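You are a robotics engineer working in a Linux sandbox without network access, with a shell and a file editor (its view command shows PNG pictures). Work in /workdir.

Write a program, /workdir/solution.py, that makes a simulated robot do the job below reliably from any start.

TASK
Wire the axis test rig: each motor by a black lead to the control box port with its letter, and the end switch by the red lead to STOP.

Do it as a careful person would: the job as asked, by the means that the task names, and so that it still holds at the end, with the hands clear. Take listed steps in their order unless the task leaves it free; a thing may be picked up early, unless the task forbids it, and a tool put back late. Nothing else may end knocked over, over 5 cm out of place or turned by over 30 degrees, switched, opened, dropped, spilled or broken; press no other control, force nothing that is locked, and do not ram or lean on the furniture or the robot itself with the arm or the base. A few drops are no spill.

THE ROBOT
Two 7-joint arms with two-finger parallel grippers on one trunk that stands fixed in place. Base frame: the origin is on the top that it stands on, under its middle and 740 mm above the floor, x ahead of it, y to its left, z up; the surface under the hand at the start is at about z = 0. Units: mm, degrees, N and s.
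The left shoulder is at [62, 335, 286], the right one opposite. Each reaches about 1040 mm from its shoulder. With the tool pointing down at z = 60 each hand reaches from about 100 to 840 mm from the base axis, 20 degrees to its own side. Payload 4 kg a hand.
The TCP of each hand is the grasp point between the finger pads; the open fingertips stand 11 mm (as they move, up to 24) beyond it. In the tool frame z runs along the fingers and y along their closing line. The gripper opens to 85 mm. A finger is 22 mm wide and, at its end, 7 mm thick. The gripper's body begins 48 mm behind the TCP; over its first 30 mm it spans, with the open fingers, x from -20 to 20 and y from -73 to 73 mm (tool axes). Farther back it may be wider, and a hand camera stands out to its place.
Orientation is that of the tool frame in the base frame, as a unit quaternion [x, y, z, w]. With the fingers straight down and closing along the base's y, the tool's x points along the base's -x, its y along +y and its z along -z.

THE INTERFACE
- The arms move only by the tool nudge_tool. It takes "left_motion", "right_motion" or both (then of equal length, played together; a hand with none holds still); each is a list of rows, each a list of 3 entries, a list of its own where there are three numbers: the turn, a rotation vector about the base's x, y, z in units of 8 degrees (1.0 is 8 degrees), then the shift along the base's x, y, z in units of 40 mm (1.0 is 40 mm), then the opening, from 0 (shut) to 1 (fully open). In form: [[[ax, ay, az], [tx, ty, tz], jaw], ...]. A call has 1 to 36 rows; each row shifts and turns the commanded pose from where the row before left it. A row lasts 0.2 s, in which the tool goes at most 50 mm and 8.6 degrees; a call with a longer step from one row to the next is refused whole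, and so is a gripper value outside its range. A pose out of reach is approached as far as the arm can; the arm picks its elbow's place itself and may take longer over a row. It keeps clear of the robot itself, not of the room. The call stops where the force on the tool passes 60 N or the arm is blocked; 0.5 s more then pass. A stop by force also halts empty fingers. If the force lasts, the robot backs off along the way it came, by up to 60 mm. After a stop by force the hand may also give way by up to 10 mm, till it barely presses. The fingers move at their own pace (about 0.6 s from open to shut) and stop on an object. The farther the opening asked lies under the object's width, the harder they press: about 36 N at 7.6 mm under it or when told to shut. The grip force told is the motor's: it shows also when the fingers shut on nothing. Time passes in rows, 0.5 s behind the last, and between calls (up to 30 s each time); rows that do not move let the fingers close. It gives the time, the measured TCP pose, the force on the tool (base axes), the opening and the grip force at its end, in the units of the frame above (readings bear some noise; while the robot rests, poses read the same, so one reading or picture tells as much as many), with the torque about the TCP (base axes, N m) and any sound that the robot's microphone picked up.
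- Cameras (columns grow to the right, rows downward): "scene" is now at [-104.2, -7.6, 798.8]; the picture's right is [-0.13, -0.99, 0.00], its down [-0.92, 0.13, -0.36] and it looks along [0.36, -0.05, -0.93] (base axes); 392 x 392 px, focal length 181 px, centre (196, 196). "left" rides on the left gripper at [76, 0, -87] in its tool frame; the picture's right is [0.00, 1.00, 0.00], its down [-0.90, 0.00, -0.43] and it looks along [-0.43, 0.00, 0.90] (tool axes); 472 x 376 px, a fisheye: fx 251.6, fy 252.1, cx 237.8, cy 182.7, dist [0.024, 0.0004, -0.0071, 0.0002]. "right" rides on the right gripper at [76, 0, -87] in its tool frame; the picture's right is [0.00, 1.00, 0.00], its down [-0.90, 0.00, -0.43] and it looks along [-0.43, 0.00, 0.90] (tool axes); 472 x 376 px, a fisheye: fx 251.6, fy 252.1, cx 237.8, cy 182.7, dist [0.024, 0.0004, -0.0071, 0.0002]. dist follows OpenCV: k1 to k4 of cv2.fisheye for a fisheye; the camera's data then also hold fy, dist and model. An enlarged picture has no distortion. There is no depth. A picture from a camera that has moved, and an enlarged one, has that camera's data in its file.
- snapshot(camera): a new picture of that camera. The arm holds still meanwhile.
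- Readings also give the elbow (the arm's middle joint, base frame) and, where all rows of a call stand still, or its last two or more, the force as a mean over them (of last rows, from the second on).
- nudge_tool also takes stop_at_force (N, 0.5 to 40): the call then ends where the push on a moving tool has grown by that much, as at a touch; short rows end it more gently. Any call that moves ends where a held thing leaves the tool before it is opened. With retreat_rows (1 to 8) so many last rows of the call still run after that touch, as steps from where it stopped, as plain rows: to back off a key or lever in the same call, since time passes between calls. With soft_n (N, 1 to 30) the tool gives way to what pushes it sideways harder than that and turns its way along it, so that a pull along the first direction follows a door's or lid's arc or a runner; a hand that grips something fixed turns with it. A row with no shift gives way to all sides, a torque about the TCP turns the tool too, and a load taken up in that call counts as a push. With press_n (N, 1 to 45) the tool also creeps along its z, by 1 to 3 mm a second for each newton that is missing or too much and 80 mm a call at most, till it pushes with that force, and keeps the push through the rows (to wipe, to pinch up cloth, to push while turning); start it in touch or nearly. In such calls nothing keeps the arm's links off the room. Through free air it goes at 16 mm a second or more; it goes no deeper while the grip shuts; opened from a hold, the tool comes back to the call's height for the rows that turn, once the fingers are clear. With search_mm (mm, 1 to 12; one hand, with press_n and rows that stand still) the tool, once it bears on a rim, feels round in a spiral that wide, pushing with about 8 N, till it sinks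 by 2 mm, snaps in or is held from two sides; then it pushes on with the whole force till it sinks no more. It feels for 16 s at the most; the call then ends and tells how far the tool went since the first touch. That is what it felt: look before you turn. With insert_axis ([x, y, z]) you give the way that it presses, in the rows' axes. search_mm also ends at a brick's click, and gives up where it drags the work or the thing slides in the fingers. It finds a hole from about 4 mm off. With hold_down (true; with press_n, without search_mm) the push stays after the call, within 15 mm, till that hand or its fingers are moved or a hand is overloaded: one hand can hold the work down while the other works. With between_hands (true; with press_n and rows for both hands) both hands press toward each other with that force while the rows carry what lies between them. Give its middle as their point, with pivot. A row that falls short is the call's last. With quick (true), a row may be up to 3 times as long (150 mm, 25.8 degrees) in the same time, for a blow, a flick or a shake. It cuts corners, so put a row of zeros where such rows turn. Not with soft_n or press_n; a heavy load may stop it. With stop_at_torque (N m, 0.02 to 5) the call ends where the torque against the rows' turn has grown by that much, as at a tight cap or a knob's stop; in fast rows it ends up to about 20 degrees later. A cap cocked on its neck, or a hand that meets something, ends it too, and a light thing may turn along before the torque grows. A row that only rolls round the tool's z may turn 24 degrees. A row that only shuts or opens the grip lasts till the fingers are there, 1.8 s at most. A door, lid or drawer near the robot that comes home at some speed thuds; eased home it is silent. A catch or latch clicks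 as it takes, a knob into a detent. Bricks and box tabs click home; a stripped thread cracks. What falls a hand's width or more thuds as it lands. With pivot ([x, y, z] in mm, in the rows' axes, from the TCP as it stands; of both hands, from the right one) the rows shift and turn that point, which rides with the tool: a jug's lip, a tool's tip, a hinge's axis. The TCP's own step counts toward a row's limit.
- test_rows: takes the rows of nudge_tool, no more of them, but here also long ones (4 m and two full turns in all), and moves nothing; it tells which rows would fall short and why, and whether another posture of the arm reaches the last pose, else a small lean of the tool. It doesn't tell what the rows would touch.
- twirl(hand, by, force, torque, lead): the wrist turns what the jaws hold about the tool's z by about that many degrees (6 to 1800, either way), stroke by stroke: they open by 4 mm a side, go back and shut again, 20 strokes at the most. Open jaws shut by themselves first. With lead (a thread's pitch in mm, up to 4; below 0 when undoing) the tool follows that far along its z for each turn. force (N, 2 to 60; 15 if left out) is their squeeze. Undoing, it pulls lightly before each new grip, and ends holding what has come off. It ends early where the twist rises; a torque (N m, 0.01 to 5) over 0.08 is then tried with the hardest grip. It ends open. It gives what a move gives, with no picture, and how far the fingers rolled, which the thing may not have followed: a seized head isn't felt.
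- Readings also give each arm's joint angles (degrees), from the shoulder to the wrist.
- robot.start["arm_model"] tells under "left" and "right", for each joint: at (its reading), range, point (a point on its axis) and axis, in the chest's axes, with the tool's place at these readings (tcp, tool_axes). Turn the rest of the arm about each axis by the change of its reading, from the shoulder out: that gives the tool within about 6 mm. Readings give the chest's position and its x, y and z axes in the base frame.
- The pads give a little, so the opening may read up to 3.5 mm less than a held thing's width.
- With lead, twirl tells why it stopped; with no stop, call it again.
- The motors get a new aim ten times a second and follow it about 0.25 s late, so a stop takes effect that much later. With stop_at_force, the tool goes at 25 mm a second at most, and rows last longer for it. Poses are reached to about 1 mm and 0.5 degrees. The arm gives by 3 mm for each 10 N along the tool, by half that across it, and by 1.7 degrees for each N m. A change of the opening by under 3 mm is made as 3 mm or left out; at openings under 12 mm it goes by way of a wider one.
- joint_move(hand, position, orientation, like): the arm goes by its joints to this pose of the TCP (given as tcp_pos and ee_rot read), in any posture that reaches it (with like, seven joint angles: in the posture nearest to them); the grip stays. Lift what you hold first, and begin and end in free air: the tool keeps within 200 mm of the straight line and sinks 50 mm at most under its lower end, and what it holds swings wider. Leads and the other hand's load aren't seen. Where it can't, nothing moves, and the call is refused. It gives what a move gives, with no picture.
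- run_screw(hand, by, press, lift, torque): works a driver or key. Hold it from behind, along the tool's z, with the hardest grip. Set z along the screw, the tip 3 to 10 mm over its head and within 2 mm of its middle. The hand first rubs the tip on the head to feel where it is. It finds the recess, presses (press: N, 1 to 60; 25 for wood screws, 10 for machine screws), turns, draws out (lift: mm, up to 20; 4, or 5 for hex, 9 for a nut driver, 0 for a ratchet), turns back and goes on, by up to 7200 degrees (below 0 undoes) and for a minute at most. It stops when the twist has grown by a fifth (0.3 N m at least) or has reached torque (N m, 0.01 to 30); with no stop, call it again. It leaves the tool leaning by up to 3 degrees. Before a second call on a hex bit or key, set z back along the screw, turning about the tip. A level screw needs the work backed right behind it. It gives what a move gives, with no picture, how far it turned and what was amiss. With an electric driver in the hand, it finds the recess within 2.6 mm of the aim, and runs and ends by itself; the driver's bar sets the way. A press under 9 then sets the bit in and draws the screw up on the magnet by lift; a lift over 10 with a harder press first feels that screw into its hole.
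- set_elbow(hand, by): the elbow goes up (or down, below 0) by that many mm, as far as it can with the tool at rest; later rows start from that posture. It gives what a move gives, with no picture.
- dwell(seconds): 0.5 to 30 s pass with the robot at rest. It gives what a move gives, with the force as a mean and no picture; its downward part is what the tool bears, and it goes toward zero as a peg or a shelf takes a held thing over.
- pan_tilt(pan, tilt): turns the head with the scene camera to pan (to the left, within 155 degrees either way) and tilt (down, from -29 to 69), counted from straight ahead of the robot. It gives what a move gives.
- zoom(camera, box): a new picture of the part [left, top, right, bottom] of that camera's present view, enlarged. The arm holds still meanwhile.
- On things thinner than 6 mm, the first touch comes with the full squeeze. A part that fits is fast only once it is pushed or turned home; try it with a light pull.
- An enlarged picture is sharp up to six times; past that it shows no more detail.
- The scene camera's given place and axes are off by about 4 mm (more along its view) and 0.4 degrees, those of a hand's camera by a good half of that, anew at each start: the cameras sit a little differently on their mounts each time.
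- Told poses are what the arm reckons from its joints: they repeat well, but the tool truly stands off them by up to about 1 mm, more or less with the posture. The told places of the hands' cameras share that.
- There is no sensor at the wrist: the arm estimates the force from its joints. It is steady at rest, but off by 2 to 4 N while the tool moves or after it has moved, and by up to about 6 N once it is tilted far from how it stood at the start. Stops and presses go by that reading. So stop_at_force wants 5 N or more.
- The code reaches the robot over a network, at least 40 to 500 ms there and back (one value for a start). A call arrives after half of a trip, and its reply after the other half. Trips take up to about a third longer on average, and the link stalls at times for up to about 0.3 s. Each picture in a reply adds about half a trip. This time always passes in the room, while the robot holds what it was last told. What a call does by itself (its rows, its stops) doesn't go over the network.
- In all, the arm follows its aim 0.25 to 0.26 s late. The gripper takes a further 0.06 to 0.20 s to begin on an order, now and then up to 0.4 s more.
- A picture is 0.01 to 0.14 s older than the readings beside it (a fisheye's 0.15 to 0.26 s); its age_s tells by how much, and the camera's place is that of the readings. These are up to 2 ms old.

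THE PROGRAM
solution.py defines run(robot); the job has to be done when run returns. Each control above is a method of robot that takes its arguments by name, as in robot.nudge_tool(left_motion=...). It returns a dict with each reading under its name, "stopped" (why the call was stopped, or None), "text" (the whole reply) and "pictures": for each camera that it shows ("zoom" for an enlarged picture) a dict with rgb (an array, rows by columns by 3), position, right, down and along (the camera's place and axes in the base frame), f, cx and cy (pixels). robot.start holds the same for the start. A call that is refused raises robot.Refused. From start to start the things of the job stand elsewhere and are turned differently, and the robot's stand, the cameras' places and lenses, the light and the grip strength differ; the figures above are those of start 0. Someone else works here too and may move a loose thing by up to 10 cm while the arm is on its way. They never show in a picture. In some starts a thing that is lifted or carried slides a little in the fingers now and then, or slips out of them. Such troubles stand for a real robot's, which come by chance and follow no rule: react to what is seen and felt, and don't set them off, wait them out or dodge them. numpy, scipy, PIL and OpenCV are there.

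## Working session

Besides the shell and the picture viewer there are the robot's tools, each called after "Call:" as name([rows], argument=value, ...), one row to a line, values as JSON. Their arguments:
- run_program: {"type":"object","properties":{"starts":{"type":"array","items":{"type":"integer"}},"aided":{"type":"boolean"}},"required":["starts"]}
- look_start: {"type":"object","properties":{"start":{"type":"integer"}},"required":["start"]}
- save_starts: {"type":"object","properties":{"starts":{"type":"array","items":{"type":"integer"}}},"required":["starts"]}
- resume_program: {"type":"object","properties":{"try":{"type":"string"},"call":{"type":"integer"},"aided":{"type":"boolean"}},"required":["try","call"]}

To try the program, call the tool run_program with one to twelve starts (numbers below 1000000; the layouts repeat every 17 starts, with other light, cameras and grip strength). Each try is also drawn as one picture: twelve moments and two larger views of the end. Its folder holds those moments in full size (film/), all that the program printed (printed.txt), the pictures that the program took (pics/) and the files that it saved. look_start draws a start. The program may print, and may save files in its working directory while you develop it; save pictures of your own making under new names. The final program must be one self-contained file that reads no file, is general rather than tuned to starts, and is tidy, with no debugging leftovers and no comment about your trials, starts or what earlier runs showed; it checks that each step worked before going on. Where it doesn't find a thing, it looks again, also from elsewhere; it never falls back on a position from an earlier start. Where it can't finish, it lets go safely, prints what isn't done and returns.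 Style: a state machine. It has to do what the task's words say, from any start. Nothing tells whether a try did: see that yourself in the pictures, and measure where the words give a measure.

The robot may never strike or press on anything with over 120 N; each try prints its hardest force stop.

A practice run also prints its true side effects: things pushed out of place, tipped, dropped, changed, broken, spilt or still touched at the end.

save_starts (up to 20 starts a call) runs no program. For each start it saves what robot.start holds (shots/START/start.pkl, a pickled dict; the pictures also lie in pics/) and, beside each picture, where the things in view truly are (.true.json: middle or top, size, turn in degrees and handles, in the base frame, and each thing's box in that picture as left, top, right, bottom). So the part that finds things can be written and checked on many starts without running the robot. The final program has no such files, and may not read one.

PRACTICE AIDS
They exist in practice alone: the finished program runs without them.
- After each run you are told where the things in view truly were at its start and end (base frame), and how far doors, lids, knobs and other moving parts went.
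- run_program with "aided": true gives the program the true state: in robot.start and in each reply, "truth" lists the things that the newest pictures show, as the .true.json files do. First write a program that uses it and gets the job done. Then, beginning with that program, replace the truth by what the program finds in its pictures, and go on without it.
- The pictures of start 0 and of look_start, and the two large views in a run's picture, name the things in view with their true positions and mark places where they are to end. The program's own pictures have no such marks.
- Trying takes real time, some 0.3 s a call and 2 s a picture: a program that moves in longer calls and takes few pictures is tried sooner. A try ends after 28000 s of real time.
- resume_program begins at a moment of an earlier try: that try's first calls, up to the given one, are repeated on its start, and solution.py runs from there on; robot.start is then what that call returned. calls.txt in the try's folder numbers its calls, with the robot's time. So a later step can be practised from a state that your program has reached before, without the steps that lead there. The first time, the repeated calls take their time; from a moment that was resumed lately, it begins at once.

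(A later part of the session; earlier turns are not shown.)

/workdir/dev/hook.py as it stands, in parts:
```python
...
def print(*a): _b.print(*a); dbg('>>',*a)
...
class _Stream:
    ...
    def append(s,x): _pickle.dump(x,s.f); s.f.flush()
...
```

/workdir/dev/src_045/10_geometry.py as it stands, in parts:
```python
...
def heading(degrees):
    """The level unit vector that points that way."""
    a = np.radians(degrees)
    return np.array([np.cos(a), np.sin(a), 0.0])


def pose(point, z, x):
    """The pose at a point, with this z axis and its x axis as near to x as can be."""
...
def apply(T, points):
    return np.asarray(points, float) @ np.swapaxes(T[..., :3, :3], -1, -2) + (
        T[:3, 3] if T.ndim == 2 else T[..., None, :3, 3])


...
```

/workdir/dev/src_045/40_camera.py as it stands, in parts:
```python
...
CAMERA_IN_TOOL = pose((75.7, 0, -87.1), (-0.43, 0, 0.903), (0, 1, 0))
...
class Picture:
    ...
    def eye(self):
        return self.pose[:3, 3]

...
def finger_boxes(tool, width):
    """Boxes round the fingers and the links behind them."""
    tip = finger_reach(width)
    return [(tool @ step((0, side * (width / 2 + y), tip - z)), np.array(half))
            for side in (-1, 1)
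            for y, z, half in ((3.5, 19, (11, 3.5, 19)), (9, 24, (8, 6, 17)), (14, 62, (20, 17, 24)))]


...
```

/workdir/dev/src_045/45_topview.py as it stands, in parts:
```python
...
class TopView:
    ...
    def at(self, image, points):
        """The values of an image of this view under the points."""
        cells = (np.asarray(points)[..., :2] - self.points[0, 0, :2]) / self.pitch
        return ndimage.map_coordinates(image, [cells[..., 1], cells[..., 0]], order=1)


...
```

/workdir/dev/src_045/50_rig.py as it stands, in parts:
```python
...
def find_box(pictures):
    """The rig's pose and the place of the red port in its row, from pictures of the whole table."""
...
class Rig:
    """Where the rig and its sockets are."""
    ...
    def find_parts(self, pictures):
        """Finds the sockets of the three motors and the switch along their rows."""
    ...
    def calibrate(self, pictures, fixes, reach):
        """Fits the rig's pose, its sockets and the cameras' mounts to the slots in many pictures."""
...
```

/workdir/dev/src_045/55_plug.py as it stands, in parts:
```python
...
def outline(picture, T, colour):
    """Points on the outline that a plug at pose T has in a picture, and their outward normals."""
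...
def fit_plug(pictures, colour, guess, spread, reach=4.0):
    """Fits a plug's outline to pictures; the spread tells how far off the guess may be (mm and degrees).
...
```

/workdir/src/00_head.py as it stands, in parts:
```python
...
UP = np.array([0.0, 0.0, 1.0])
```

View /workdir/dev/a.png

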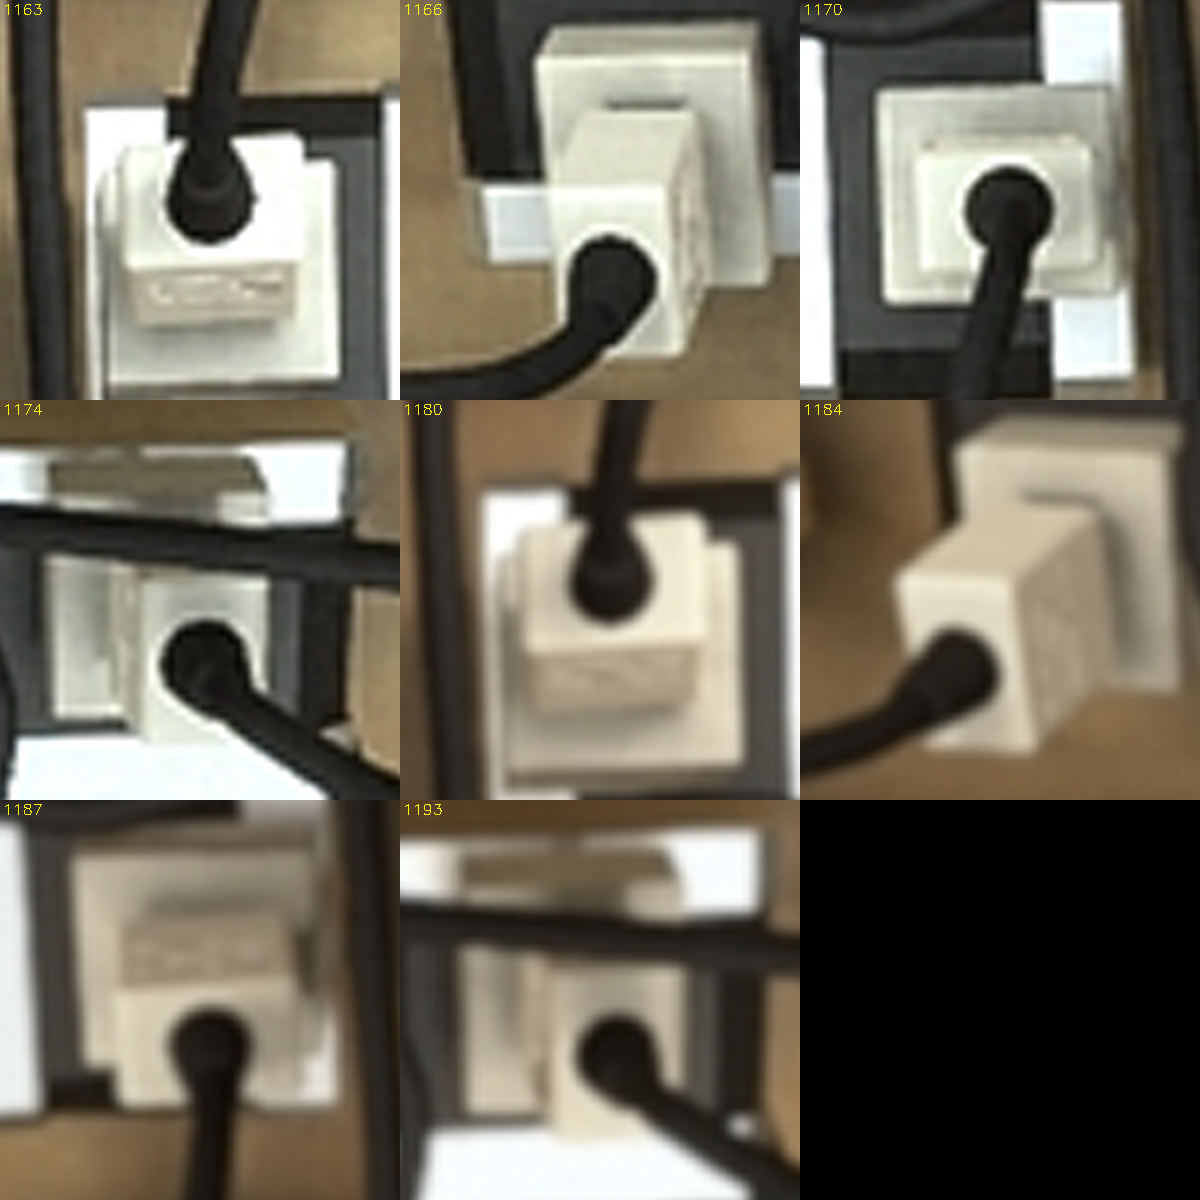

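```bash
cd /workdir; cat src/40_camera.py; sed -n 60,121p src/70_job.py; sed -n '/^def fit_plug/,/^def /p' src/5*.py; sed -n 1,60p src/55_plug.py
```

```text
# ---------------------------------------------------------------- pictures

CAMERA_IN_TOOL = pose((75.7, 0, -87.1), (-0.43, 0, 0.903), (0, 1, 0))


def camera_pose(camera, data, mover):
    """A hand's camera is placed by its tool, so that the two always agree."""
    if camera in HANDS:
        return mover.tool(camera) @ CAMERA_IN_TOOL
    return pose(data["position"], data["along"], data["right"])


class Picture:
    """An undistorted picture with its camera's pose (x right, y down, z along)."""

    def __init__(self, camera, data, fixes, mover):
        self.camera, self.fixes = camera, fixes
        self.rgb = data["rgb"].astype(np.float32)
        self.told = camera_pose(camera, data, mover)
        self.f, self.middle = data["f"], np.array([data["cx"], data["cy"]]) - 0.5
        self.balls = np.concatenate([mover.balls(hand)[0] for hand in HANDS])
        self.fingers = [box for hand in HANDS for box in finger_boxes(mover.tool(hand), mover.width(hand))]

    @property
    def pose(self):
        return self.told @ self.fixes[self.camera]

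    @property
    def eye(self):
        return self.pose[:3, 3]

    def project(self, points, T=None):
        T = self.pose if T is None else T
        local = (np.asarray(points, float) - T[:3, 3]) @ T[:3, :3]
        return self.f * local[..., :2] / np.maximum(local[..., 2:], 1) + self.middle

    def ray(self, pixel):
        return unit(self.pose[:3, :3] @ np.r_[(np.asarray(pixel) - self.middle) / self.f, 1])

    def sees(self, points, margin=2, boxes=()):
        """Which points are within the frame, and neither behind a finger nor behind one of the boxes."""
        uv = self.project(points)
        seen = ((uv >= margin) & (uv < np.array(self.rgb.shape[1::-1]) - 1 - margin)).all(-1)
        for T, half in [*self.fingers, *boxes]:
            seen &= ~hidden_by(T, half, self.eye, points)
        return seen

    def sample(self, points, image=None):
        """The picture's values at a grid of points."""
        uv = self.project(points).astype(np.float32)
        return cv2.remap(self.rgb if image is None else image, uv, None, cv2.INTER_LINEAR,
                         borderMode=cv2.BORDER_REPLICATE)


def hidden_by(T, half, eye, points):
    """Which points lie behind a box, seen from the eye."""
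    origin = (eye - T[:3, 3]) @ T[:3, :3]
    ray = (np.asarray(points) - eye) @ T[:3, :3]
    ray = np.where(np.abs(ray) < 1e-9, 1e-9, ray)
    a, b = (-half - origin) / ray, (half - origin) / ray
    enter = np.maximum.reduce(list(np.moveaxis(np.minimum(a, b), -1, 0)))
    leave = np.minimum.reduce(list(np.moveaxis(np.maximum(a, b), -1, 0)))
    return (enter < leave) & (enter < 1) & (leave > 0)


def finger_reach(width):
    """How far the fingertips stand beyond the TCP at this opening."""
    return 23.6 - 12.6 * (max(width, 0) / OPENING) ** 2.6


def finger_boxes(tool, width):
    """Boxes round the fingers and the links behind them."""
    tip = finger_reach(width)
    return [(tool @ step((0, side * (width / 2 + y), tip - z)), np.array(half))
            for side in (-1, 1)
            for y, z, half in ((3.5, 19, (11, 3.5, 19)), (9, 24, (8, 6, 17)), (14, 62, (20, 17, 24)))]


def grid(T, half_x, half_y, pitch):
    """Points on the x-y plane of pose T: columns along x, rows along y."""
    x, y = np.meshgrid(np.arange(-half_x, half_x + pitch / 2, pitch), np.arange(-half_y, half_y + pitch / 2, pitch))
    return apply(T, np.stack([x, y, 0 * x], -1))


class Eyes:
    """Takes enlarged pictures, and holds what has been learnt about the cameras' mounts."""

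    def __init__(self, robot, mover):
        self.robot, self.mover = robot, mover
        self.lenses = dict(robot.start["pictures"])
        self.fixes = {camera: np.eye(4) for camera in self.lenses}

    def pixels(self, camera, points):
        """Where points are in a camera's plain picture."""
        lens = self.lenses[camera]
        local = apply(inv(camera_pose(camera, lens, self.mover) @ self.fixes[camera]), points)
        off = np.maximum(norm(local[:, :2], axis=1), 1e-6)
        angle = np.arctan2(off, local[:, 2])
        if lens.get("model") == "fisheye":
            radius = angle * np.polyval([*lens["dist"][::-1], 1], angle ** 2)
        else:
            radius = np.tan(np.minimum(angle, 1.4))
        return lens["f"] * (radius / off)[:, None] * local[:, :2] + [lens["cx"], lens["cy"]]

    def take(self, camera, middle, radius):
        """An enlarged picture of what is within that radius of a point."""
        self.mover.rest()
        size = np.array(self.lenses[camera]["rgb"].shape[1::-1])
        uv = self.pixels(camera, np.array([middle + radius * heading(a) for a in range(0, 360, 30)]))
        half = np.clip(np.ptp(uv, axis=0).max() / 2, size.max() / 12, size.min() / 2)
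        centre = np.clip((uv.min(0) + uv.max(0)) / 2, half, size - half)
        box = np.clip(np.r_[centre - half, centre + half], 0, np.r_[size, size])
        reply = self.robot.zoom(camera=camera, box=box.tolist())
        return Picture(camera, reply["pictures"]["zoom"], self.fixes, self.mover)


def view_pose(target, distance, yaw, lean, aside=0):
    """A tool pose whose camera has the target in clear view.

    With lean 0 the fingers point down; with more, they swing away under the camera."""
    T = pose((0, 0, 0), -UP, heading(yaw)) @ step(turn=(aside, 0, 0)) @ step(turn=(0, lean, 0))
    return moved(T, target - apply(T, CAMERA_IN_TOOL[:3, 3] + distance * unit((-0.25, 0, 1))))


    def from_head(self):
        return [self.eyes.take("scene", tile, 240) for tile in TILES]

    def overview(self):
        for hand in HANDS:
            self.mover.park(hand)
        return self.from_head()

    def look_from(self, hand, target, radius, distance, yaw, lean):
        """A hand's picture of a place, from as near to that direction as the arm can get; or None."""
        changes = np.array(list(itertools.product((0, 50), (0, -25, 25), (0, -15, 15), (0, -15, 15))))
        poses = np.array([view_pose(target, *(change + [distance, yaw, lean, 0])) for change in changes])
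        try:
            self.mover.go_to_one(hand, poses[:, None], -np.abs(changes) @ (1 / np.array([200, 100, 50, 60])))
        except Setback:
            return None
        return self.eyes.take(hand, target, radius)

    def closer_overview(self):
        """Pictures of the table by the hands, which see behind what hides things from the head."""
        pictures = []
        for hand, spots in (("left", TILES[1:3] + TILES[5:]), ("right", TILES[:1] + TILES[3:5])):
            for spot in spots:
                spot = spot * [1, 0.7, 1] + [60, 0, 0]
                pictures.append(self.look_from(hand, spot, 260, 400, 50 * self.setbacks, 15))
            self.mover.park(hand)
        return [picture for picture in pictures if picture]

    def all_round(self, middle, distance, radius=150):
        """Pictures of a place by the head and by both hands."""
        pictures = [self.eyes.take("scene", middle, radius + 20)]
        for hand in HANDS:
            for yaw, lean in ((90, 20), (0, -5), (270, 20), (180, 0)):
                pictures.append(self.look_from(hand, middle, radius, distance, yaw + 10 * self.setbacks, lean))
            self.mover.park(hand)
        return [picture for picture in pictures if picture]

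    def find_rig(self):
        """Finds the rig, measures its sockets from all round and reads the letters."""
        for look in (self.overview, self.closer_overview):
            T, red_port = find_box(look())
            if T is not None:
                break
        else:
            raise Setback("the control box is not to be seen")
        rig = Rig(T, red_port)
        self.mover.things = [rig.body]
        pictures = self.all_round(apply(T, (0, 0, 55)), 330 if self.rig else 230)
        if self.rig:
            self.rig.find_again(T, pictures)
            return self.look_over
        if not (rig.calibrate(pictures, self.eyes.fixes, 18) and rig.find_parts(pictures)
                and rig.calibrate(pictures, self.eyes.fixes, 4)):
            raise Setback("the rig's sockets are not all to be seen")
        self.pairs = rig.pairs(pictures)
        if not self.pairs:
            raise Setback("the letters are not legible")
        self.rig, rig.bare = rig, (pictures, rig.pose)
        dbg("RIG", rig.pose[:3, 3], [(a.spot, b.spot) for a, b in self.pairs], self.eyes.fixes)
        return self.survey

def fit_plug(pictures, colour, guess, spread, reach=4.0):
    """Fits a plug's outline to pictures; the spread tells how far off the guess may be (mm and degrees).

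    The pose holds for the first picture: each other one may be a little out of place, and any may show
    the outline a little swollen. The score is the share of the outline found in the worst picture."""
    count = len(pictures)
    stiff = np.r_[spread, 0.01, 0.01, 0.01, 0.2, [0.6, 0.6, 0.6, 0.2] * (count - 1)] ** -2.0
    state = np.zeros(6 + 4 * count)
    for k, reach in enumerate(np.geomspace(reach, 1.5, 9)):
        T = guess @ step(state[:3], state[3:6])
        slips = state[6:].reshape(count, 4)
        outlines = [outline(picture, moved(T, slip[:3]), colour) for picture, slip in zip(pictures, slips)]
        if min(len(points) for points, _ in outlines) < 6:
            return Plug(colour, guess)
        if k % 3 == 0:
            chances = [plug_chance(picture, *line) for picture, line in zip(pictures, outlines)]
        rows, gaps, shares = [], [], []
        for j, (points, normals) in enumerate(outlines):
            gap, clear = edge_gaps(pictures[j], chances[j], points, normals, reach)
            gap -= slips[j, 3]
            row = np.zeros((len(gap), len(state)))
            row[:, :6] = np.c_[normals @ guess[:3, :3],
                               np.radians(np.cross(points - T[:3, 3], normals)) @ guess[:3, :3]]
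            row[:, 6 + 4 * j:10 + 4 * j] = np.c_[normals, np.ones(len(gap))]
            rows.append(row[clear])
            gaps.append(gap[clear])
            shares.append(np.mean(clear & (np.abs(gap) < 0.6)))
        rows, gaps = np.concatenate(rows), np.concatenate(gaps)
        change = np.zeros(len(state))
        for _ in range(4):
            weighted = rows.T / (1 + ((rows @ change - gaps) / (reach / 4)) ** 2)
            change = np.linalg.solve(weighted @ rows + np.diag(stiff), weighted @ gaps - stiff * state)
        state += change
    return Plug(colour, guess @ step(state[:3], state[3:6]), min(shares))


def set_down(plug, eye):

# ---------------------------------------------------------------- plugs
# A plug's frame lies in the front face of its body; z points to the tip and y along the wide side.

BODY, TONGUE, BOOT = 20.0, 8.0, 9.0  # lengths
CORD = 320.0  # its length
THICK = 11.0
WIDE = {"white": 16.0, "red": 13.0}
CORD_COLOUR = {"white": "black", "red": "red"}


@dataclass(eq=False)
class Plug:
    colour: str
    pose: np.ndarray
    score: float = 0.0

    @property
    def middle(self):
        return apply(self.pose, (0, 0, -BODY / 2))

    def lies_like(self, other):
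        return norm(self.middle - other.middle) < 9 and abs(self.pose[:3, 2] @ other.pose[:3, 2]) > 0.85


def find_plugs(view, colour, least=0.35):
    """The plugs in a view of the table, the surest first: patches of their shape with a boot and a cord."""
    cells = int(24 / view.pitch)
    x, y = np.meshgrid(*[np.arange(-cells, cells + 1) * view.pitch] * 2)
    solid = cv2.morphologyEx(view.marks[colour], cv2.MORPH_OPEN, disc(6.5 / view.pitch))
    best, yaws = np.zeros((2,) + view.seen.shape, np.float32)
    for yaw in range(0, 360, 10):
        c, s, _ = heading(yaw)
        along, across = x * c + y * s - BODY / 2, np.abs(y * c - x * s)
        inside = (along > 1 - BODY) & (along < TONGUE - 2) & (across < np.where(along < 0, 5.5, 3))
        around = (along > -BODY - 7) & (along < TONGUE + 6) & (across < 15) & (
            (across > 11) | (along > TONGUE + 3) | (along < -BODY - 3))
        boot = (along > -BODY - BOOT) & (along < -BODY - 3) & (across < 2.5)
        score = cv2.filter2D((solid + view.marks[colour]) / 2, -1, inside / inside.sum() - around / around.sum())
        score *= 0.4 + 0.6 * cv2.filter2D(view.marks["black"], -1, boot / boot.sum())
        yaws[score > best] = yaw
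        best = np.maximum(best, score)
    cord = cv2.dilate(view.marks[CORD_COLOUR[colour]], disc(3 / view.pitch))
    fan = np.array([[0, np.sin(a), -np.cos(a)] for a in np.radians(np.arange(-60, 61, 10))])
    trails = fan[:, None] * np.arange(3, 25, 2)[:, None] - [0, 0, BODY + BOOT]
    found = []
    for cell in peaks(best, 13 / view.pitch, least):
        T = pose(view.points[cell], heading(yaws[cell]), UP) @ step((0, 0, BODY / 2))
        found.append(Plug(colour, T, best[cell] * (0.5 + 0.5 * view.at(cord, apply(T, trails)).mean(1).max())))
    return sorted(found, key=lambda plug: -plug.score)


def plug_boxes(colour):
    """Body, tongue and boot: middle, half size and the radius of their edges."""
    wide = WIDE[colour]
    return [(np.array(middle), np.array(half), radius) for middle, half, radius in (
        ((0, 0, -BODY / 2), (THICK / 2, wide / 2, BODY / 2), 1.2),
        ((0, 0, TONGUE / 2), (2.5, wide / 2 - 2, TONGUE / 2), 0.8),
        ((0, 0, -BODY - BOOT / 2), (3.5, 3.5, BOOT / 2), 0))]
```

```bash
cd /workdir && cat src/30_motion.py; cat dev/probe.sh; ls -t dev/p_*.py | head -3; cat $(ls -t dev/p_*.py | head -1)
```

```text
# ---------------------------------------------------------------- moving

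TRAVEL_HEIGHT = 280  # over the arches of plugged leads
ROOM_X = (-190, 720)  # no link goes farther back or ahead than this
OPENING = 85.0
GUARD = 9  # N: more than this on a moving hand means that it has met or caught something


class Setback(Exception):
    """A step did not work; the state machine decides how to go on."""


class Mover:
    """Plans and makes the arms' motions, and keeps the latest readings."""

    def __init__(self, robot):
        self.robot, self.now = robot, robot.start
        chest = np.array(self.now["chest position"])
        self.arms = {h: Arm(self.now["arm_model"][h], chest) for h in HANDS}
        self.jaw = {h: 1.0 for h in HANDS}
        self.post = [(step(middle), np.array(half)) for middle, half in POST]
        self.things = []
        self.still = True
        self.snaps = self.pops = 0  # plugs heard of late to go home, and to come out
        self.halts = {}  # for a hand whose last move was stopped: where, and which way it was going

    def tool(self, hand):
        T = step(self.now[hand + "_tcp_pos"])
        T[:3, :3] = Rotation.from_quat(self.now[hand + "_ee_rot"]).as_matrix()
        return T

    def joints(self, hand):
        return np.radians([self.now[hand + "_joint angles"]])

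    def width(self, hand):
        return self.now[hand + "_gripper_width"]

    def force(self, hand):
        return np.array(self.now[hand + "_force"])

    def balls(self, hand):
        return self.arms[hand].balls(self.joints(hand))

    # -- judging

    def clearance(self, hand, q, other):
        """The least gap of each posture to the table, the room, the things and the robot."""
        arm = self.arms[hand]
        balls = arm.balls(q)
        links = len(ARM_BALLS)
        floor = np.r_[np.full(links, 90), np.full(len(HAND_BALLS), -10)]
        gap = np.minimum.reduce([balls[..., 2] - floor, balls[..., 0] - ROOM_X[0], ROOM_X[1] - balls[..., 0]]
                                + [box_distance(T, half, balls) for T, half in self.post + self.things])
        own = np.concatenate([np.tile(arm.column, (len(q), 1, 1)), balls[:, :3]], 1)
        for part, against, radii in ((slice(links, None), own, [48, 48, 48, 65, 50, 50]), (slice(None), other, RADII),
                                     (slice(None), self.arms[OTHER[hand]].column[None], 48)):
            apart = norm(balls[:, part, None] - against[:, None], axis=-1) - radii
            gap[:, part] = np.minimum(gap[:, part], apart.min(-1))
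        return (gap - RADII).min(1)

    def ease(self, hand, q, miss, other):
        """From 0 to 1 for postures that will do, the more the freer; below 0 for the others."""
        arm = self.arms[hand]
        worst = np.minimum(self.clearance(hand, q, other) / 40, (arm.slack(q) - 2) / 20)
        return np.where(miss < 5, np.minimum(worst, 1), -1)

    def trace(self, hand, q, paths, other=None, grace=0):
        """Follows one path from each posture, forgiving some want of room at its first steps.

        Gives the last postures and the paths' ease."""
        other = self.balls(OTHER[hand]) if other is None else other
        other = np.broadcast_to(other, (len(q),) + other.shape[1:])
        q, ease = q.copy(), np.ones(len(q))
        for k in range(paths.shape[1]):
            live = np.flatnonzero(ease > 0)
            if len(live):
                q[live], miss = self.arms[hand].solve(q[live], paths[live, k], 4)
                gone = norm((paths[live, k] - paths[live, 0])[:, :3, 3], axis=1)
                here = self.ease(hand, q[live], miss, other[live]) + grace * (miss < 5) * (gone < 120)
                ease[live] = np.minimum(ease[live], here)
        return q, ease

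    def try_out(self, hand, paths):
        """Traces paths from where the arm stands, be that a tight place."""
        q = self.joints(hand)
        grace = max(0, 0.15 - self.ease(hand, q, 0, self.balls(OTHER[hand]))[0])
        return self.trace(hand, np.repeat(q, len(paths), 0), paths, grace=grace)

    def postures(self, hand, paths, other=None):
        """For each path the best posture to begin it in, the posture at its end, and its worth."""
        arm = self.arms[hand]
        count = len(paths)
        seeds = np.concatenate([arm.seeds(paths[:, 0]), np.tile(self.joints(hand), (count, 1, 1))], 1)
        which = np.repeat(np.arange(count), seeds.shape[1])
        begin, _ = arm.solve(seeds.reshape(-1, 7), paths[which, 0], 22)
        end, ease = self.trace(hand, begin, paths[which], None if other is None else other[which])
        way = np.abs(begin - self.joints(hand)).max(1)
        worth = np.where(ease > 0, 2 + ease - 0.05 * way - (oddness(begin) + oddness(end)) / 2, -1)
        worth = worth.reshape(count, -1)
        best = worth.argmax(1) + seeds.shape[1] * np.arange(count)
        return begin[best], end[best], worth.max(1)

    def rows(self, hand, path, speed=46):
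        rows, last = [], self.tool(hand)
        for T in path:
            turn, shift = turn_between(last, T), T[:3, 3] - last[:3, 3]
            n = int(max(1, np.ceil(norm(shift) / speed), np.ceil(norm(turn) / 8.4)))
            rows += [[(turn / n / 8).tolist(), (shift / n / 40).tolist(), self.jaw[hand]]] * n
            last = T
        return rows

    def in_reach(self, hand, path):
        """Asks the robot whether the arm, as it stands, can follow the path."""
        keep = np.unique(np.linspace(len(path) - 1, 0, min(len(path), 36)).round().astype(int))
        path = np.concatenate([[self.tool(hand)], path[keep]])
        rows = [[(turn_between(A, B) / 8).tolist(), ((B - A)[:3, 3] / 40).tolist(), self.jaw[hand]]
                for A, B in zip(path, path[1:])]
        return "fall short" not in self.robot.test_rows(**{hand + "_motion": rows})["text"]

    # -- acting

    def note(self, reply, still=False):
        self.now, self.still = reply, still
        heard = "".join(line for line in reply["text"].splitlines() if line.startswith("heard"))
        self.snaps += heard.count("snap")
        self.pops += heard.count("pop")

    def send(self, hand, rows, **options):
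        self.note(self.robot.nudge_tool(**{hand + "_motion": rows}, **options))

    def rest(self):
        """Lets the arms come fully to rest."""
        if not self.still:
            self.note(self.robot.dwell(seconds=0.5), still=True)

    def attempt(self, hand, path, speed=46, guard=None):
        """Moves through the poses, stopping at a touch of the guard's force; tells whether it arrived."""
        rows, start = self.rows(hand, path, speed), self.tool(hand)
        self.halts.pop(hand, None)
        for k in range(0, len(rows), 36):
            self.send(hand, rows[k:k + 36], **({"stop_at_force": guard} if guard else {}))
            if self.now["stopped"]:
                self.halts[hand] = self.tool(hand)[:3, 3], unit((self.tool(hand) - start)[:3, 3])
                return False
        tool = self.tool(hand)
        return norm((path[-1] - tool)[:3, 3]) < 5 and norm(turn_between(path[-1], tool)) < 3

    def follow(self, hand, path, speed=46, guard=None):
        if not self.attempt(hand, path, speed, guard):
            raise Setback(f"the {hand} arm did not arrive ({self.now['stopped'] or 'out of reach'})")

    def retrace(self, hand, path):
        """Goes back along a path from the nearest of its poses."""
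        nearest = norm((path - self.tool(hand))[:, :3, 3], axis=1).argmin()
        self.attempt(hand, path[nearest::-1], 25, GUARD)

    def settle(self, hand, goal):
        """Takes out what is left of the way to a pose."""
        tool = self.tool(hand)
        if norm((goal - tool)[:3, 3]) > 0.6 or norm(turn_between(tool, goal)) > 0.7:
            self.follow(hand, [goal])

    def freest(self, hand, goals):
        """The first of these poses that the arm can go straight to, or else the freest."""
        paths = np.array([blend(self.tool(hand), goal, 4) for goal in goals])
        _, ease = self.try_out(hand, paths)
        order = np.argsort(-np.minimum(ease, 0.1), kind="stable")
        return goals[next((k for k in order[:4] if self.in_reach(hand, paths[k])), order[0])]

    def set_jaw(self, hand, width):
        self.jaw[hand] = float(min(width / OPENING, 1))
        self.send(hand, [[[0, 0, 0], [0, 0, 0], self.jaw[hand]]])

    def ways_up(self, T):
        """Poses at the height for travel that a hand might rise to, the plainest first."""
        ways = [UP, -T[:3, 2]] + [UP + slant * heading(a) for slant in (0.25, 0.5) for a in range(0, 360, 45)]
        return [moved(T, way / way[2] * max(0, TRAVEL_HEIGHT - T[2, 3])) for way in ways if way[2] > 0.3]

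    def way_up(self, hand, T, q):
        """The first of them that is free from this posture, and the posture there."""
        tops = self.ways_up(T)
        q, ease = self.trace(hand, np.tile(q, (len(tops), 1)), np.array([blend(T, top, 4) for top in tops]))
        best = np.minimum(ease, 0.25).argmax()
        return tops[best], q[best]

    def swing(self, hand, goal, posture):
        """Goes to a pose by the arm's joints."""
        try:
            self.note(self.robot.joint_move(
                hand=hand, position=goal[:3, 3].tolist(), like=np.degrees(posture).tolist(),
                orientation=Rotation.from_matrix(goal[:3, :3]).as_quat().tolist()))
        except self.robot.Refused as why:
            raise Setback(f"no way for the {hand} arm: {why}")

    def reach(self, hand, goal, posture):
        """Brings an empty hand to a pose, over the things on the table, in about that posture."""
        start = self.tool(hand)
        top, like = self.way_up(hand, goal, posture)
        near = norm((goal - start)[:3, 3]) < 130 and norm(turn_between(start, goal)) < 100
        corners = [start, goal] if near else [start, self.way_up(hand, start, self.joints(hand))[0], top, goal]
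        for long_way in (False, True):
            path = route(corners, long_way)
            end, ease = self.try_out(hand, path[None])
            if ease[0] > 0.05 and np.abs(end - posture).max() < 0.7 and self.in_reach(hand, path):
                return self.follow(hand, path)
        if not self.back_off(hand):
            raise Setback(f"the {hand} hand has caught on something")
        self.swing(hand, top, like)
        if norm((goal - self.tool(hand))[:3, 3]) > 3:
            self.follow(hand, [goal])

    def back_off(self, hand, guard=GUARD):
        """Raises a hand to the height for travel; tells whether it got there without catching on anything."""
        start = self.tool(hand)
        if start[2, 3] > TRAVEL_HEIGHT - 5:
            return True
        return self.attempt(hand, [self.freest(hand, self.ways_up(start))], 5, guard) or not self.now["stopped"]

    def best_way(self, hand, plan, counts, judge=lambda paths: 0):
        """Of the ways that a plan gives from the present pose, as worth and corners, the best that the arm can
        follow. If there is none, an arm that is high enough up is first unwound."""
        for unwound in (False, True):
            options = plan(self.tool(hand))
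            paths = np.array([sketch(corners, counts) for _, corners in options])
            _, ease = self.try_out(hand, paths)
            worth = ease + [worth for worth, _ in options] + judge(paths)
            for k in np.argsort(-worth + 99 * (ease <= 0))[:min(25, np.sum(ease > 0))]:
                if self.in_reach(hand, route(options[k][1])):
                    return options[k][1]
            if unwound or self.tool(hand)[2, 3] < HIGH - 20:
                raise Setback(f"there is no place that the {hand} arm can get to")
            self.unwind(hand)

    def go_to_one(self, hand, paths, bonus=0):
        """Brings an empty hand to the beginning of the best path that it can follow; gives its number."""
        begin, _, worth = self.postures(hand, paths)
        worth = np.where(worth > 0, worth + bonus, -np.inf)
        for k in np.argsort(-worth)[:min(4, np.isfinite(worth).sum())]:
            try:
                self.reach(hand, paths[k, 0], begin[k])
            except Setback as why:
                print(why)
                continue
            if paths.shape[1] == 1 or self.in_reach(hand, paths[k, 1:]):
                return k
        raise Setback(f"the {hand} arm has no posture for this")

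    def unwind(self, hand):
        """Brings an arm with something hanging from its hand into a plain posture, its wrist free to roll both ways."""
        spots = np.array([pose((430, SIDE[hand] * 200, self.tool(hand)[2, 3]), -UP, heading(a))
                          for a in range(0, 360, 45)])
        begin, _, worth = self.postures(hand, spots[:, None])
        best = (worth - np.abs(begin[:, 6]) / 2).argmax()
        self.swing(hand, spots[best], begin[best])

    def park(self, hand):
        """Takes a hand aside, out of the other's way and out of the head's view."""
        side = SIDE[hand]
        tool = self.tool(hand)
        if side * tool[1, 3] < 470 or tool[2, 3] < 300:
            spots = [pose((380, side * 500, 340), -UP, heading(a)) for a in range(0, 360, 45)]
            self.go_to_one(hand, np.array(spots)[:, None])
        if self.jaw[hand] < 1:
            self.set_jaw(hand, OPENING)


def route(corners, long_way=False):
    """A path through poses, in steps that the arm takes in one row each; turns may go the long way."""
    parts = []
    for A, B in zip(corners, corners[1:]):
        turn = norm(turn_between(A, B))
        around = long_way and turn > 60
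        count = max(norm((B - A)[:3, 3]) / 45, (380 - turn if around else turn) / 8)
        if count > 0.02:
            parts.append(blend(A, B, int(np.ceil(count)), around))
    return np.concatenate(parts) if parts else corners[-1][None]


def sketch(corners, counts, long_way=False):
    """A path through poses in a fixed number of steps."""
    return np.concatenate([corners[0][None]] + [
        blend(A, B, count, long_way and norm(turn_between(A, B)) > 60)
        for A, B, count in zip(corners, corners[1:], counts)])

#!/bin/bash
# probe.sh run file : build a solution for resume_program that runs the given snippet with job ready
cd /workdir
python - "$1" "$2" <<'P'
import pickle,sys,glob
start=pickle.load(open(f'runs/{sys.argv[1]}/log.pkl','rb')); start=start[0] if isinstance(start,tuple) else start
lens={c:{k:(v if k!='rgb' else None) for k,v in p.items() if k in('position','right','down','along','f','cx','cy','model','dist','rgb')} for c,p in start['pictures'].items()}
lens={c:{k:(list(map(float,v)) if hasattr(v,'__len__') and not isinstance(v,str) else v) for k,v in p.items()} for c,p in lens.items()}
src=''.join(open(f).read() for f in sorted(glob.glob('src/*.py')))
src+=f'''
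_ARM={start['arm_model']!r}
_LENS={lens!r}
def run(robot):
    robot.start['arm_model']=_ARM
    for c in _LENS: _LENS[c]['rgb']=np.zeros((392,392,3) if c=='scene' else (376,472,3))
    robot.start['pictures']=_LENS
    job=Job(robot); mover=job.mover; eyes=job.eyes
    for h in HANDS: mover.jaw[h]=min(1,mover.width(h)/85) if mover.now[h+'_gripper_force']<10 else 0
    probe(job,mover,eyes)
'''+open(sys.argv[2]).read()+open('dev/hook.py').read()
open('solution.py','w').write(src)
P
dev/p_snag.py
dev/p_new.py
dev/p_push.py
def probe(job,mover,eyes):
    hand=min(HANDS,key=lambda h:mover.tool(h)[2,3]); seat=mover.tool(hand); c=seat[:3,3]
    mover.things=[]
    def look(tag):
        p=eyes.take('scene',c,170); cv2.imwrite(f's_{tag}_0.jpg',p.rgb.astype(np.uint8)[...,::-1])
        r=job.mover.robot.snapshot(camera=hand); cv2.imwrite(f's_{tag}_2.jpg',r['pictures'][hand]['rgb'][...,::-1])
    if mover.width(hand)<20:
        mover.set_jaw(hand,28); mover.attempt(hand,side_path(mover.tool(hand)),4,7)
    look('a')
    real=globals()['dbg']; k=[0]
    def spy(*a):
        real(*a)
        if a[0] in('SNAG','OUT'): _b.print(*a); k[0]+=1; look(f'b{k[0]:02d}')
    globals()['dbg']=spy
    try: job.withdraw(hand); print('free',mover.pops)
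    except Setback as e: print(e)
    look('z')
```

```bash
cd /workdir && cat runs/045_start222/pics/1166_zoom.json; echo; cat dev/build.sh; sed -n 1,60p src/57_held.py; sed -n '/^def hover_poses/,/^class /p' src/60_plan.py; grep -n "^TAKEN\|^HOVER\|^def side_path\|^def rear_grip" -A6 src/*.py | head -80; nproc
```

```text
{"position": [465.5, 216.2, 366.6], "right": [0.3429, -0.9394, -0.004], "down": [-0.8079, -0.2972, 0.5089], "along": [-0.4792, -0.1712, -0.8609], "f": 432.0, "cx": 230.3, "cy": 379.5, "age_s": 0.16}
#!/bin/bash
cd /workdir; cat src/*.py dev/hook.py > solution.py; python -c "import solution" && rm -f debug.txt


# ---------------------------------------------------------------- a plug in the fingers
# A plug's grip frame is its own frame, rolled so that y lies along the fingers' closing line.

RIBS = (-10, -13, -16)  # along the body's wide faces
BOOT_RADIUS = 3.8


class HeldShape:
    """The edges of a plug between two fingers, in its grip frame, and how well pictures show them."""

    def __init__(self, colour, roll):
        self.tint = {"white": (0.3, 0.3, 0.4), "red": (1.4, -1, 0)}[colour]
        order = [1, 0, 2] if roll else [0, 1, 2]
        (x, y, _), (tx, ty, _), _ = (half[order] for _, half, _ in plug_boxes(colour))
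        self.solids = [(step((0, 0, -BODY / 2)), np.array([x, y, BODY / 2]) - 0.3),
                       (step((0, 0, TONGUE / 2 - 0.7)), np.array([tx, ty, TONGUE / 2 - 0.7]) - 0.1),
                       (step((0, 0, -BODY - BOOT / 2)), np.array([2.8, 2.8, BOOT / 2]))]
        # Each edge: its ends, the way out, its radius, its weight, and the side that has the plug's colour.
        edges = []
        for s in (-1, 1):
            for z, end in ((-1.2, 1), (1.2 - BODY, -1)):
                edges.append(((s * (x - 1.2), 1.5 - y, z), (s * (x - 1.2), y - 1.5, z), (s, 0, end), 1.2, 1, 1))
            edges += [((s * (tx - .8), 1 - ty, TONGUE), (s * (tx - .8), ty - 1, TONGUE), (s, 0, 1), 0, 1, 1),
                      ((s * tx, 1 - ty, 0), (s * tx, ty - 1, 0), (s, 0, 1), 0, 0.5, 0)]
            edges += [((s * x, -3.5, z), (s * x, 3.5, z), (s, 0, 0), 0, 0.7, 0) for z in RIBS if not roll]
            for t in (-1, 1):
                corner = s * (x - 1.2), t * (y - 1.4)
                edges += [((*corner, -2), (*corner, 2 - BODY), (s, t, 0), 1.2, 0.3, 1),
                          ((s * tx, t * ty, 1), (s * tx, t * ty, TONGUE - 2), (s, t, 0), 0, 0.3, 1)]
        rows = [[*point, *unit(np.subtract(b, a)), *out, *rest]
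                for a, b, out, *rest in edges for point in np.linspace(a, b, 6)]
        rows += [[BOOT_RADIUS * c, BOOT_RADIUS * s, -BODY, -s, c, 0, c, s, -1, 0, 1, -1]
                 for c, s, _ in map(heading, range(0, 360, 20))]
        self.lines = np.split(np.array(rows), [3, 6, 9, 10, 11], 1)
        self.face = np.array([[x, t * (y - 2), z] for z in (-2, -5, -8, -11.5, -14.5, -18) for t in (-1, 0, 1)])
        self.boot = np.array([[0, t, z] for t in (-1, 1) for z in (-26, -28)])

    def maps(self, picture, distance, blur):
        """Two images: how clearly an edge runs through each pixel, whatever its contrast (xx, xy and yy
        parts); and which way the plug's colour grows there (x and y), with that colour's strength."""
        mm = picture.f / distance
        logs = cv2.GaussianBlur(np.log(picture.rgb + 15), (0, 0), 0.17 * mm)
        tint = logs @ self.tint
        dy, dx = np.gradient(np.dstack([logs, tint, tint]) * mm, axis=(0, 1))
        edges = np.dstack([(dx * dx).mean(-1), (dx * dy).mean(-1), (dy * dy).mean(-1)])
        power = cv2.dilate(edges[..., :1] + edges[..., 2:], disc(1.4 * mm))[..., None] + 0.06 ** 2
        slope = np.dstack([dx[..., 3], dy[..., 3]]) * np.hypot(dx[..., 3:4], dy[..., 3:4])
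        return [cv2.GaussianBlur(np.float32(image), (0, 0), blur * mm)
                for image in (edges / power, np.dstack([slope / power, tint]))]

    def likeness(self, picture, maps, poses):
        """How well a picture shows the plug at each of many poses."""
        spots, along, out, radius, weight, side = self.lines
        eye = apply(inv(poses), picture.eye[None])
        normal = unit(np.cross(along, spots - eye))
        outward = (normal * out * np.where(side < 0, [1, 1, 0], 1)).sum(-1, keepdims=True)
        points = spots + radius * normal * np.clip(outward, -1, 1)
        points[..., 2:] += 0.5 * (norm(out, axis=1, keepdims=True) == 1) * np.sign(eye[..., 2:] - spots[:, 2:])
def hover_poses(socket, plug):
    """The two tool poses that hold a plug, given in the tool frame, over a socket."""
    return np.array([socket @ pose(HOVER * UP, -UP, (way, 0, 0)) @ inv(plug) for way in (1, -1)])


class Planner:
src/60_plan.py:8:TAKEN = step((0, 0, -32))  # the taker's tool in the grip frame
src/60_plan.py-9-BACKED = step((0, 0, -60))  # from there to where the taker begins
src/60_plan.py-10-RETREAT = step((20, 0, -40))  # the giver's way out
src/60_plan.py:11:HOVER = 30.0  # a plug's front face over its socket, before it goes in
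src/60_plan.py-12-HIGH = 410.0  # a lead that is held by one plug at this height hangs clear of everything
src/60_plan.py-13-HANG = 265.0  # how far the other plug hangs below it
src/60_plan.py-14-CRUMPLED = 245.0  # a lead that hangs less than this is pulled straight
src/60_plan.py-15-TETHER = 240.0  # how far a plug may be carried from the seated one at its cord's other end
src/60_plan.py-16-
src/60_plan.py-17-
--
src/60_plan.py:70:def rear_grip(hand, colour, frame, roll):
src/60_plan.py-71-    """The grip of a hand that holds a plug from behind; it would lay the plug down leaning."""
src/60_plan.py-72-    aslant = pose((0, 0, 0), heading(0) - 0.9 * UP, UP)
src/60_plan.py-73-    return Grip(hand, colour, frame, roll, moved(aslant, UP * (4 - apply(aslant @ frame, (0, 0, TONGUE))[2])))
src/60_plan.py-74-
src/60_plan.py-75-
src/60_plan.py-76-def opening_for(plug, tool):
--
src/60_plan.py:110:def side_path(seat):
src/60_plan.py-111-    """From a seated plug sideways out of its cord's arch."""
src/60_plan.py-112-    return [seat @ step((28, 0, -18)), seat @ step((63, 0, -43))]
src/60_plan.py-113-
src/60_plan.py-114-
src/60_plan.py-115-def meeting_poses(giver, anchor):
src/60_plan.py-116-    """Grip frames at which a plug can change hands: it points aslant down, toward the giver's side."""
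2
```

```bash
cd /workdir && ls runs/045_start222/pics | head -40 | tr '\n' ' '; cat > dev/heights.py <<'E'
# offline: plug heights from the last inspection pictures
import sys,glob,json,numpy as np,pickle
from PIL import Image
dbg=show=lambda *a,**k:None
exec(''.join(open(f).read() for f in sorted(glob.glob('src/*.py'))))
def load(run):
    fs=sorted(glob.glob(f'runs/{run}/pics/*_zoom.json'),key=lambda f:int(f.split('/')[-1].split('_')[0]))
    return fs
def pic(f,camera,fixes):
    j=json.load(open(f)); p=object.__new__(Picture); p.camera,p.fixes=camera,fixes
    p.rgb=np.array(Image.open(f[:-4]+'png').convert('RGB')).astype(np.float32)
    p.told=pose(j['position'],j['along'],j['right']); p.f=j['f']; p.middle=np.array([j['cx'],j['cy']])-.5
    p.balls=np.zeros((0,3)); p.fingers=[] if camera=='scene' else finger_boxes(p.told@inv(CAMERA_IN_TOOL),85)
    return p
CAMS=['scene']+['left']*4+['right']*4
def setup(run):
    fs=load(run); fixes={c:np.eye(4) for c in ('scene','left','right')}
    T,red=find_box([pic(f,'scene',fixes) for f in fs[:6]])
    if T is None: return
    rig=Rig(T,red); ps=[pic(f,c,fixes) for f,c in zip(fs[6:15],CAMS)]
    ok=rig.calibrate(ps,fixes,18) and rig.find_parts(ps) and rig.calibrate(ps,fixes,4)
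    if not ok: return
    return rig,ps,[pic(f,c,fixes) for f,c in zip(fs[-9:],CAMS)]
if __name__=='__main__':
    for run in sys.argv[1:]:
        s=setup(run)
        if s is None: print(run,'no'); continue
        rig,ps,last=s
        pickle.dump(s,open(f'dev/h_{run}.pkl','wb'))
        print(run,[s.spot.round(1).tolist() for s in rig.parts],[p.eye[2].round() for p in last])
E
time (python dev/heights.py 045_start222 045_start224 045_start221 039_start205 & python dev/heights.py 045_start223 045_start225 045_start226 039_start207; wait); sed -n '/^def outline/,/^def fit_plug/p' src/55_plug.py
```

```text
000_left.json 000_left.png 000_right.json 000_right.png 000_scene.json 000_scene.png 007_zoom.json 007_zoom.png 008_zoom.json 008_zoom.png 009_zoom.json 009_zoom.png 010_zoom.json 010_zoom.png 011_zoom.json 011_zoom.png 012_zoom.json 012_zoom.png 013_zoom.json 013_zoom.png 018_zoom.json 018_zoom.png 023_zoom.json 023_zoom.png 030_zoom.json 030_zoom.png 035_zoom.json 035_zoom.png 043_zoom.json 043_zoom.png 051_zoom.json 051_zoom.png 056_zoom.json 056_zoom.png 062_zoom.json 062_zoom.png 067_zoom.json 067_zoom.png 068_zoom.json 068_zoom.png 045_start223 [[-108.0, -19.0, 68.0], [36.0, -18.9, 68.2], [108.0, -18.8, 67.8], [-35.9, -29.0, 50.1]] [np.float64(800.0), np.float64(378.0), np.float64(364.0), np.float64(381.0), np.float64(373.0), np.float64(381.0), np.float64(365.0), np.float64(381.0), np.float64(362.0)]
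045_start225 [[-108.0, -19.0, 67.9], [35.9, -18.9, 68.1], [108.0, -18.9, 68.1], [-36.0, -28.9, 50.0]] [np.float64(808.0), np.float64(387.0), np.float64(366.0), np.float64(375.0), np.float64(375.0), np.float64(382.0), np.float64(366.0), np.float64(381.0), np.float64(373.0)]
045_start226 [[-108.0, -18.9, 67.8], [36.0, -18.9, 67.7], [108.3, -18.9, 67.6], [-36.0, -29.0, 49.9]] [np.float64(808.0), np.float64(388.0), np.float64(371.0), np.float64(376.0), np.float64(379.0), np.float64(377.0), np.float64(360.0), np.float64(377.0), np.float64(369.0)]
039_start207 [[-108.0, -19.0, 67.8], [36.0, -18.9, 67.4], [108.2, -19.0, 67.4], [-36.0, -29.0, 49.8]] [np.float64(800.0), np.float64(385.0), np.float64(367.0), np.float64(375.0), np.float64(375.0), np.float64(385.0), np.float64(368.0), np.float64(385.0), np.float64(375.0)]
045_start222 [[-108.1, -19.0, 67.8], [36.1, -18.9, 67.7], [108.2, -19.0, 67.7], [-36.0, -29.0, 49.7]] [np.float64(801.0), np.float64(384.0), np.float64(366.0), np.float64(384.0), np.float64(375.0), np.float64(382.0), np.float64(354.0), np.float64(379.0), np.float64(373.0)]
045_start224 [[35.9, -18.9, 67.6], [108.2, -18.9, 67.5], [-108.1, -19.0, 67.9], [-36.0, -29.0, 49.9]] [np.float64(800.0), np.float64(381.0), np.float64(364.0), np.float64(381.0), np.float64(373.0), np.float64(384.0), np.float64(367.0), np.float64(382.0), np.float64(376.0)]
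045_start221 [[-108.1, -18.9, 67.8], [35.9, -18.9, 67.8], [108.1, -18.9, 67.7], [-36.0, -28.9, 49.9]] [np.float64(805.0), np.float64(380.0), np.float64(366.0), np.float64(383.0), np.float64(374.0), np.float64(379.0), np.float64(363.0), np.float64(378.0), np.float64(360.0)]
039_start205 [[36.0, -18.9, 67.9], [-108.0, -18.9, 68.1], [108.1, -19.0, 67.6], [-36.0, -29.0, 50.1]] [np.float64(805.0), np.float64(382.0), np.float64(365.0), np.float64(382.0), np.float64(373.0), np.float64(389.0), np.float64(360.0), np.float64(387.0), np.float64(380.0)]
def outline(picture, T, colour):
    """Points on the outline that a plug at pose T has in a picture, and their outward normals."""
    boxes = plug_boxes(colour)
    eye = apply(inv(T), picture.eye)
    points, normals = [], []
    for middle, half, radius in boxes[:2]:
        for axis, corner in itertools.product(range(3), itertools.product((-1, 1), repeat=2)):
            along, out = np.eye(3)[axis], np.insert(corner, axis, 0)
            edge = middle + out * (half - radius)
            normal = unit(np.cross(along, edge - eye))
            normal *= np.sign(normal @ out)
            if (normal * out).min() < -1e-9:
                continue
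            row = edge + radius * normal + np.linspace(-1, 1, int(1.5 * half[axis]))[:, None] * along * (half - 1.4)
            beyond = eye + 2 * (row + 0.8 * normal - eye)
            row = row[~np.any([hidden_by(step(m), h - r / 2, eye, beyond) for m, h, r in boxes], axis=0)]
            points.append(row)
            normals.append(np.tile(normal, (len(row), 1)))
    points, normals = apply(T, np.concatenate(points)), np.concatenate(normals) @ T[:3, :3].T
    free = picture.sees(points + 1.5 * normals) & picture.sees(points - 1.5 * normals)
    return points[free], normals[free]


def plug_chance(picture, points, normals):
    """For each pixel, how much more its colour is found within an outline than round it."""
    bins = np.minimum(np.sqrt(picture.rgb / 255) * 40, 39).astype(np.uint8)
    counts = []
    for offsets in (-np.arange(0.6, 4, 0.4), np.arange(1, 8, 0.5)):
        spots = points[:, None] + offsets[:, None] * normals[:, None]
        colours = picture.sample(spots, bins)[picture.sees(spots)]
        count = np.histogramdd(colours, bins=40, range=[(0, 40)] * 3)[0]
        counts.append(ndimage.gaussian_filter(count, 0.8) / max(len(colours), 1) + 1e-7)
    chance = counts[0] / (counts[0] + counts[1] + 2e-6)
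    return chance[bins[..., 0], bins[..., 1], bins[..., 2]].astype(np.float32)


def edge_gaps(picture, chance, points, normals, reach):
    """How far out from each outline point the plug's colour ends, and whether it ends clearly."""
    offsets = np.linspace(-reach, reach, 41)
    spots = points[:, None] + offsets[:, None] * normals[:, None]
    total = np.cumsum((picture.sample(spots, chance) - 0.5) * picture.sees(spots), axis=1)
    return offsets[total.argmax(1)] + reach / 40, np.minimum(total.max(1), total.max(1) - total[:, -1]) > 1.5


def fit_plug(pictures, colour, guess, spread, reach=4.0):
real	0m19.223s
user	0m34.790s
sys	0m0.726s
```

```bash
cd /workdir && cat > dev/h2.py <<'E'
import sys; sys.argv,runs=sys.argv[:1],sys.argv[1:]
exec(open('dev/heights.py').read().split("if __name__")[0])
for run in runs:
    rig,ps,last=pickle.load(open(f'dev/h_{run}.pkl','rb'))
    rig.calibrate.__func__
    out=[];
    for s in rig.ports+sorted(rig.parts,key=lambda s:s.spot[0]):
        T=rig.at(s)@pose(1.0*UP,-UP,heading(0))
        use=[p for p in last[1:] if len(outline(p,T,s.colour)[0])>30]
        f=fit_plug(use,s.colour,T,(3,3,3,2,2,1),3.5)
        out.append(np.r_[apply(inv(rig.at(s)),f.middle)-[0,0,10],np.degrees(np.arccos(-f.pose[2,2]))])
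    out=np.array(out); np.set_printoptions(precision=1,suppress=True,linewidth=200)
    print(run,'z',out[:,2],' x',out[:,0],' y',out[:,1],'tilt',out[:,3])
E
time (python dev/h2.py 045_start222 045_start224 045_start221 039_start205 & python dev/h2.py 045_start223 045_start225 045_start226 039_start207; wait)
```

```text
045_start223 z [-0.  -0.2 -1.5 -2.1  0.4  0.3 -0.7 -1.6]  x [-0.  -0.4 -0.5 -0.3 -0.6 -0.1 -0.1 -0.5]  y [-0.1 -0.5 -0.2 -0.  -0.3  0.2 -0.2 -0.6] tilt [1.3 1.  1.6 1.3 1.7 0.3 0.2 2.9]
045_start225 z [-0.1 -0.7  1.  -1.8  0.3 -0.3 -0.6 -1.2]  x [ 0.  -0.1 -0.4  0.   0.3 -0.1  0.2  0. ]  y [-0.1 -0.4 -0.5  0.4  0.5  0.   0.2  0.6] tilt [1.  1.  0.8 0.7 1.6 1.3 0.2 0.6]
045_start226 z [-0.7 -0.2  1.2 -2.2  0.6 -1.2  1.8  0.1]  x [-0.3 -0.4  1.5 -0.5  0.4  0.3 -0.2 -0.2]  y [-0.  -0.1 -0.2  0.3 -0.1 -0.7 -0.3  0.1] tilt [1.1 1.4 1.3 0.9 1.2 3.4 0.9 0.7]
039_start207 z [-0.1  4.4  2.6 -1.3  0.  -0.4 -1.1  1.8]  x [ 0.5  0.4  0.7  0.6 -0.7  0.2 -0.1  0.2]  y [-0.5 -0.8  0.6  1.1  0.3  0.2 -0.4  2.2] tilt [2.1 1.6 1.2 1.6 2.  1.2 0.7 3.8]
045_start222 z [-0.8  3.1  2.2 -1.7  0.4 -0.1 -0.3  1.3]  x [-0.1  0.9  0.7 -0.  -0.5  0.5  1.1 -0.6]  y [-0.6 -1.5 -1.2 -0.6 -1.1 -0.9 -0.4 -0.7] tilt [2.5 1.1 3.2 1.1 2.3 1.2 2.8 2.6]
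045_start224 z [ 0.9  0.8  1.7 -2.5  3.1  0.4 -0.1  1.1]  x [ 0.8  0.3  0.2  0.5  0.7  0.4 -0.4 -0. ]  y [ 0.1  0.2 -0.3 -0.6  0.3  1.   0.4  0.6] tilt [2.9 2.2 1.3 1.6 5.  0.4 1.4 0.8]
045_start221 z [-2.  -1.3 -2.3 -3.4  0.9 -0.2  0.8 -0.2]  x [ 1.  -0.3  0.2  0.2  0.5  0.  -0.3  0. ]  y [-0.7  1.2  0.1 -0.2 -0.3 -0.4 -1.2 -0.5] tilt [3.5 0.5 2.1 1.2 0.7 1.1 1.  0.9]
039_start205 z [ 1.8  1.8  0.  -1.7 -0.  -1.3  1.2  6.3]  x [-0.4 -0.5  0.7 -0.1 -0.5  0.6  1.2 -2. ]  y [-1.4 -0.2 -1.9  1.5 -0.2  0.7  0.8  1.1] tilt [3.9 1.9 3.9 0.9 1.4 0.9 1.4 2.9]
real	0m15.946s
user	0m30.276s
sys	0m1.177s
```

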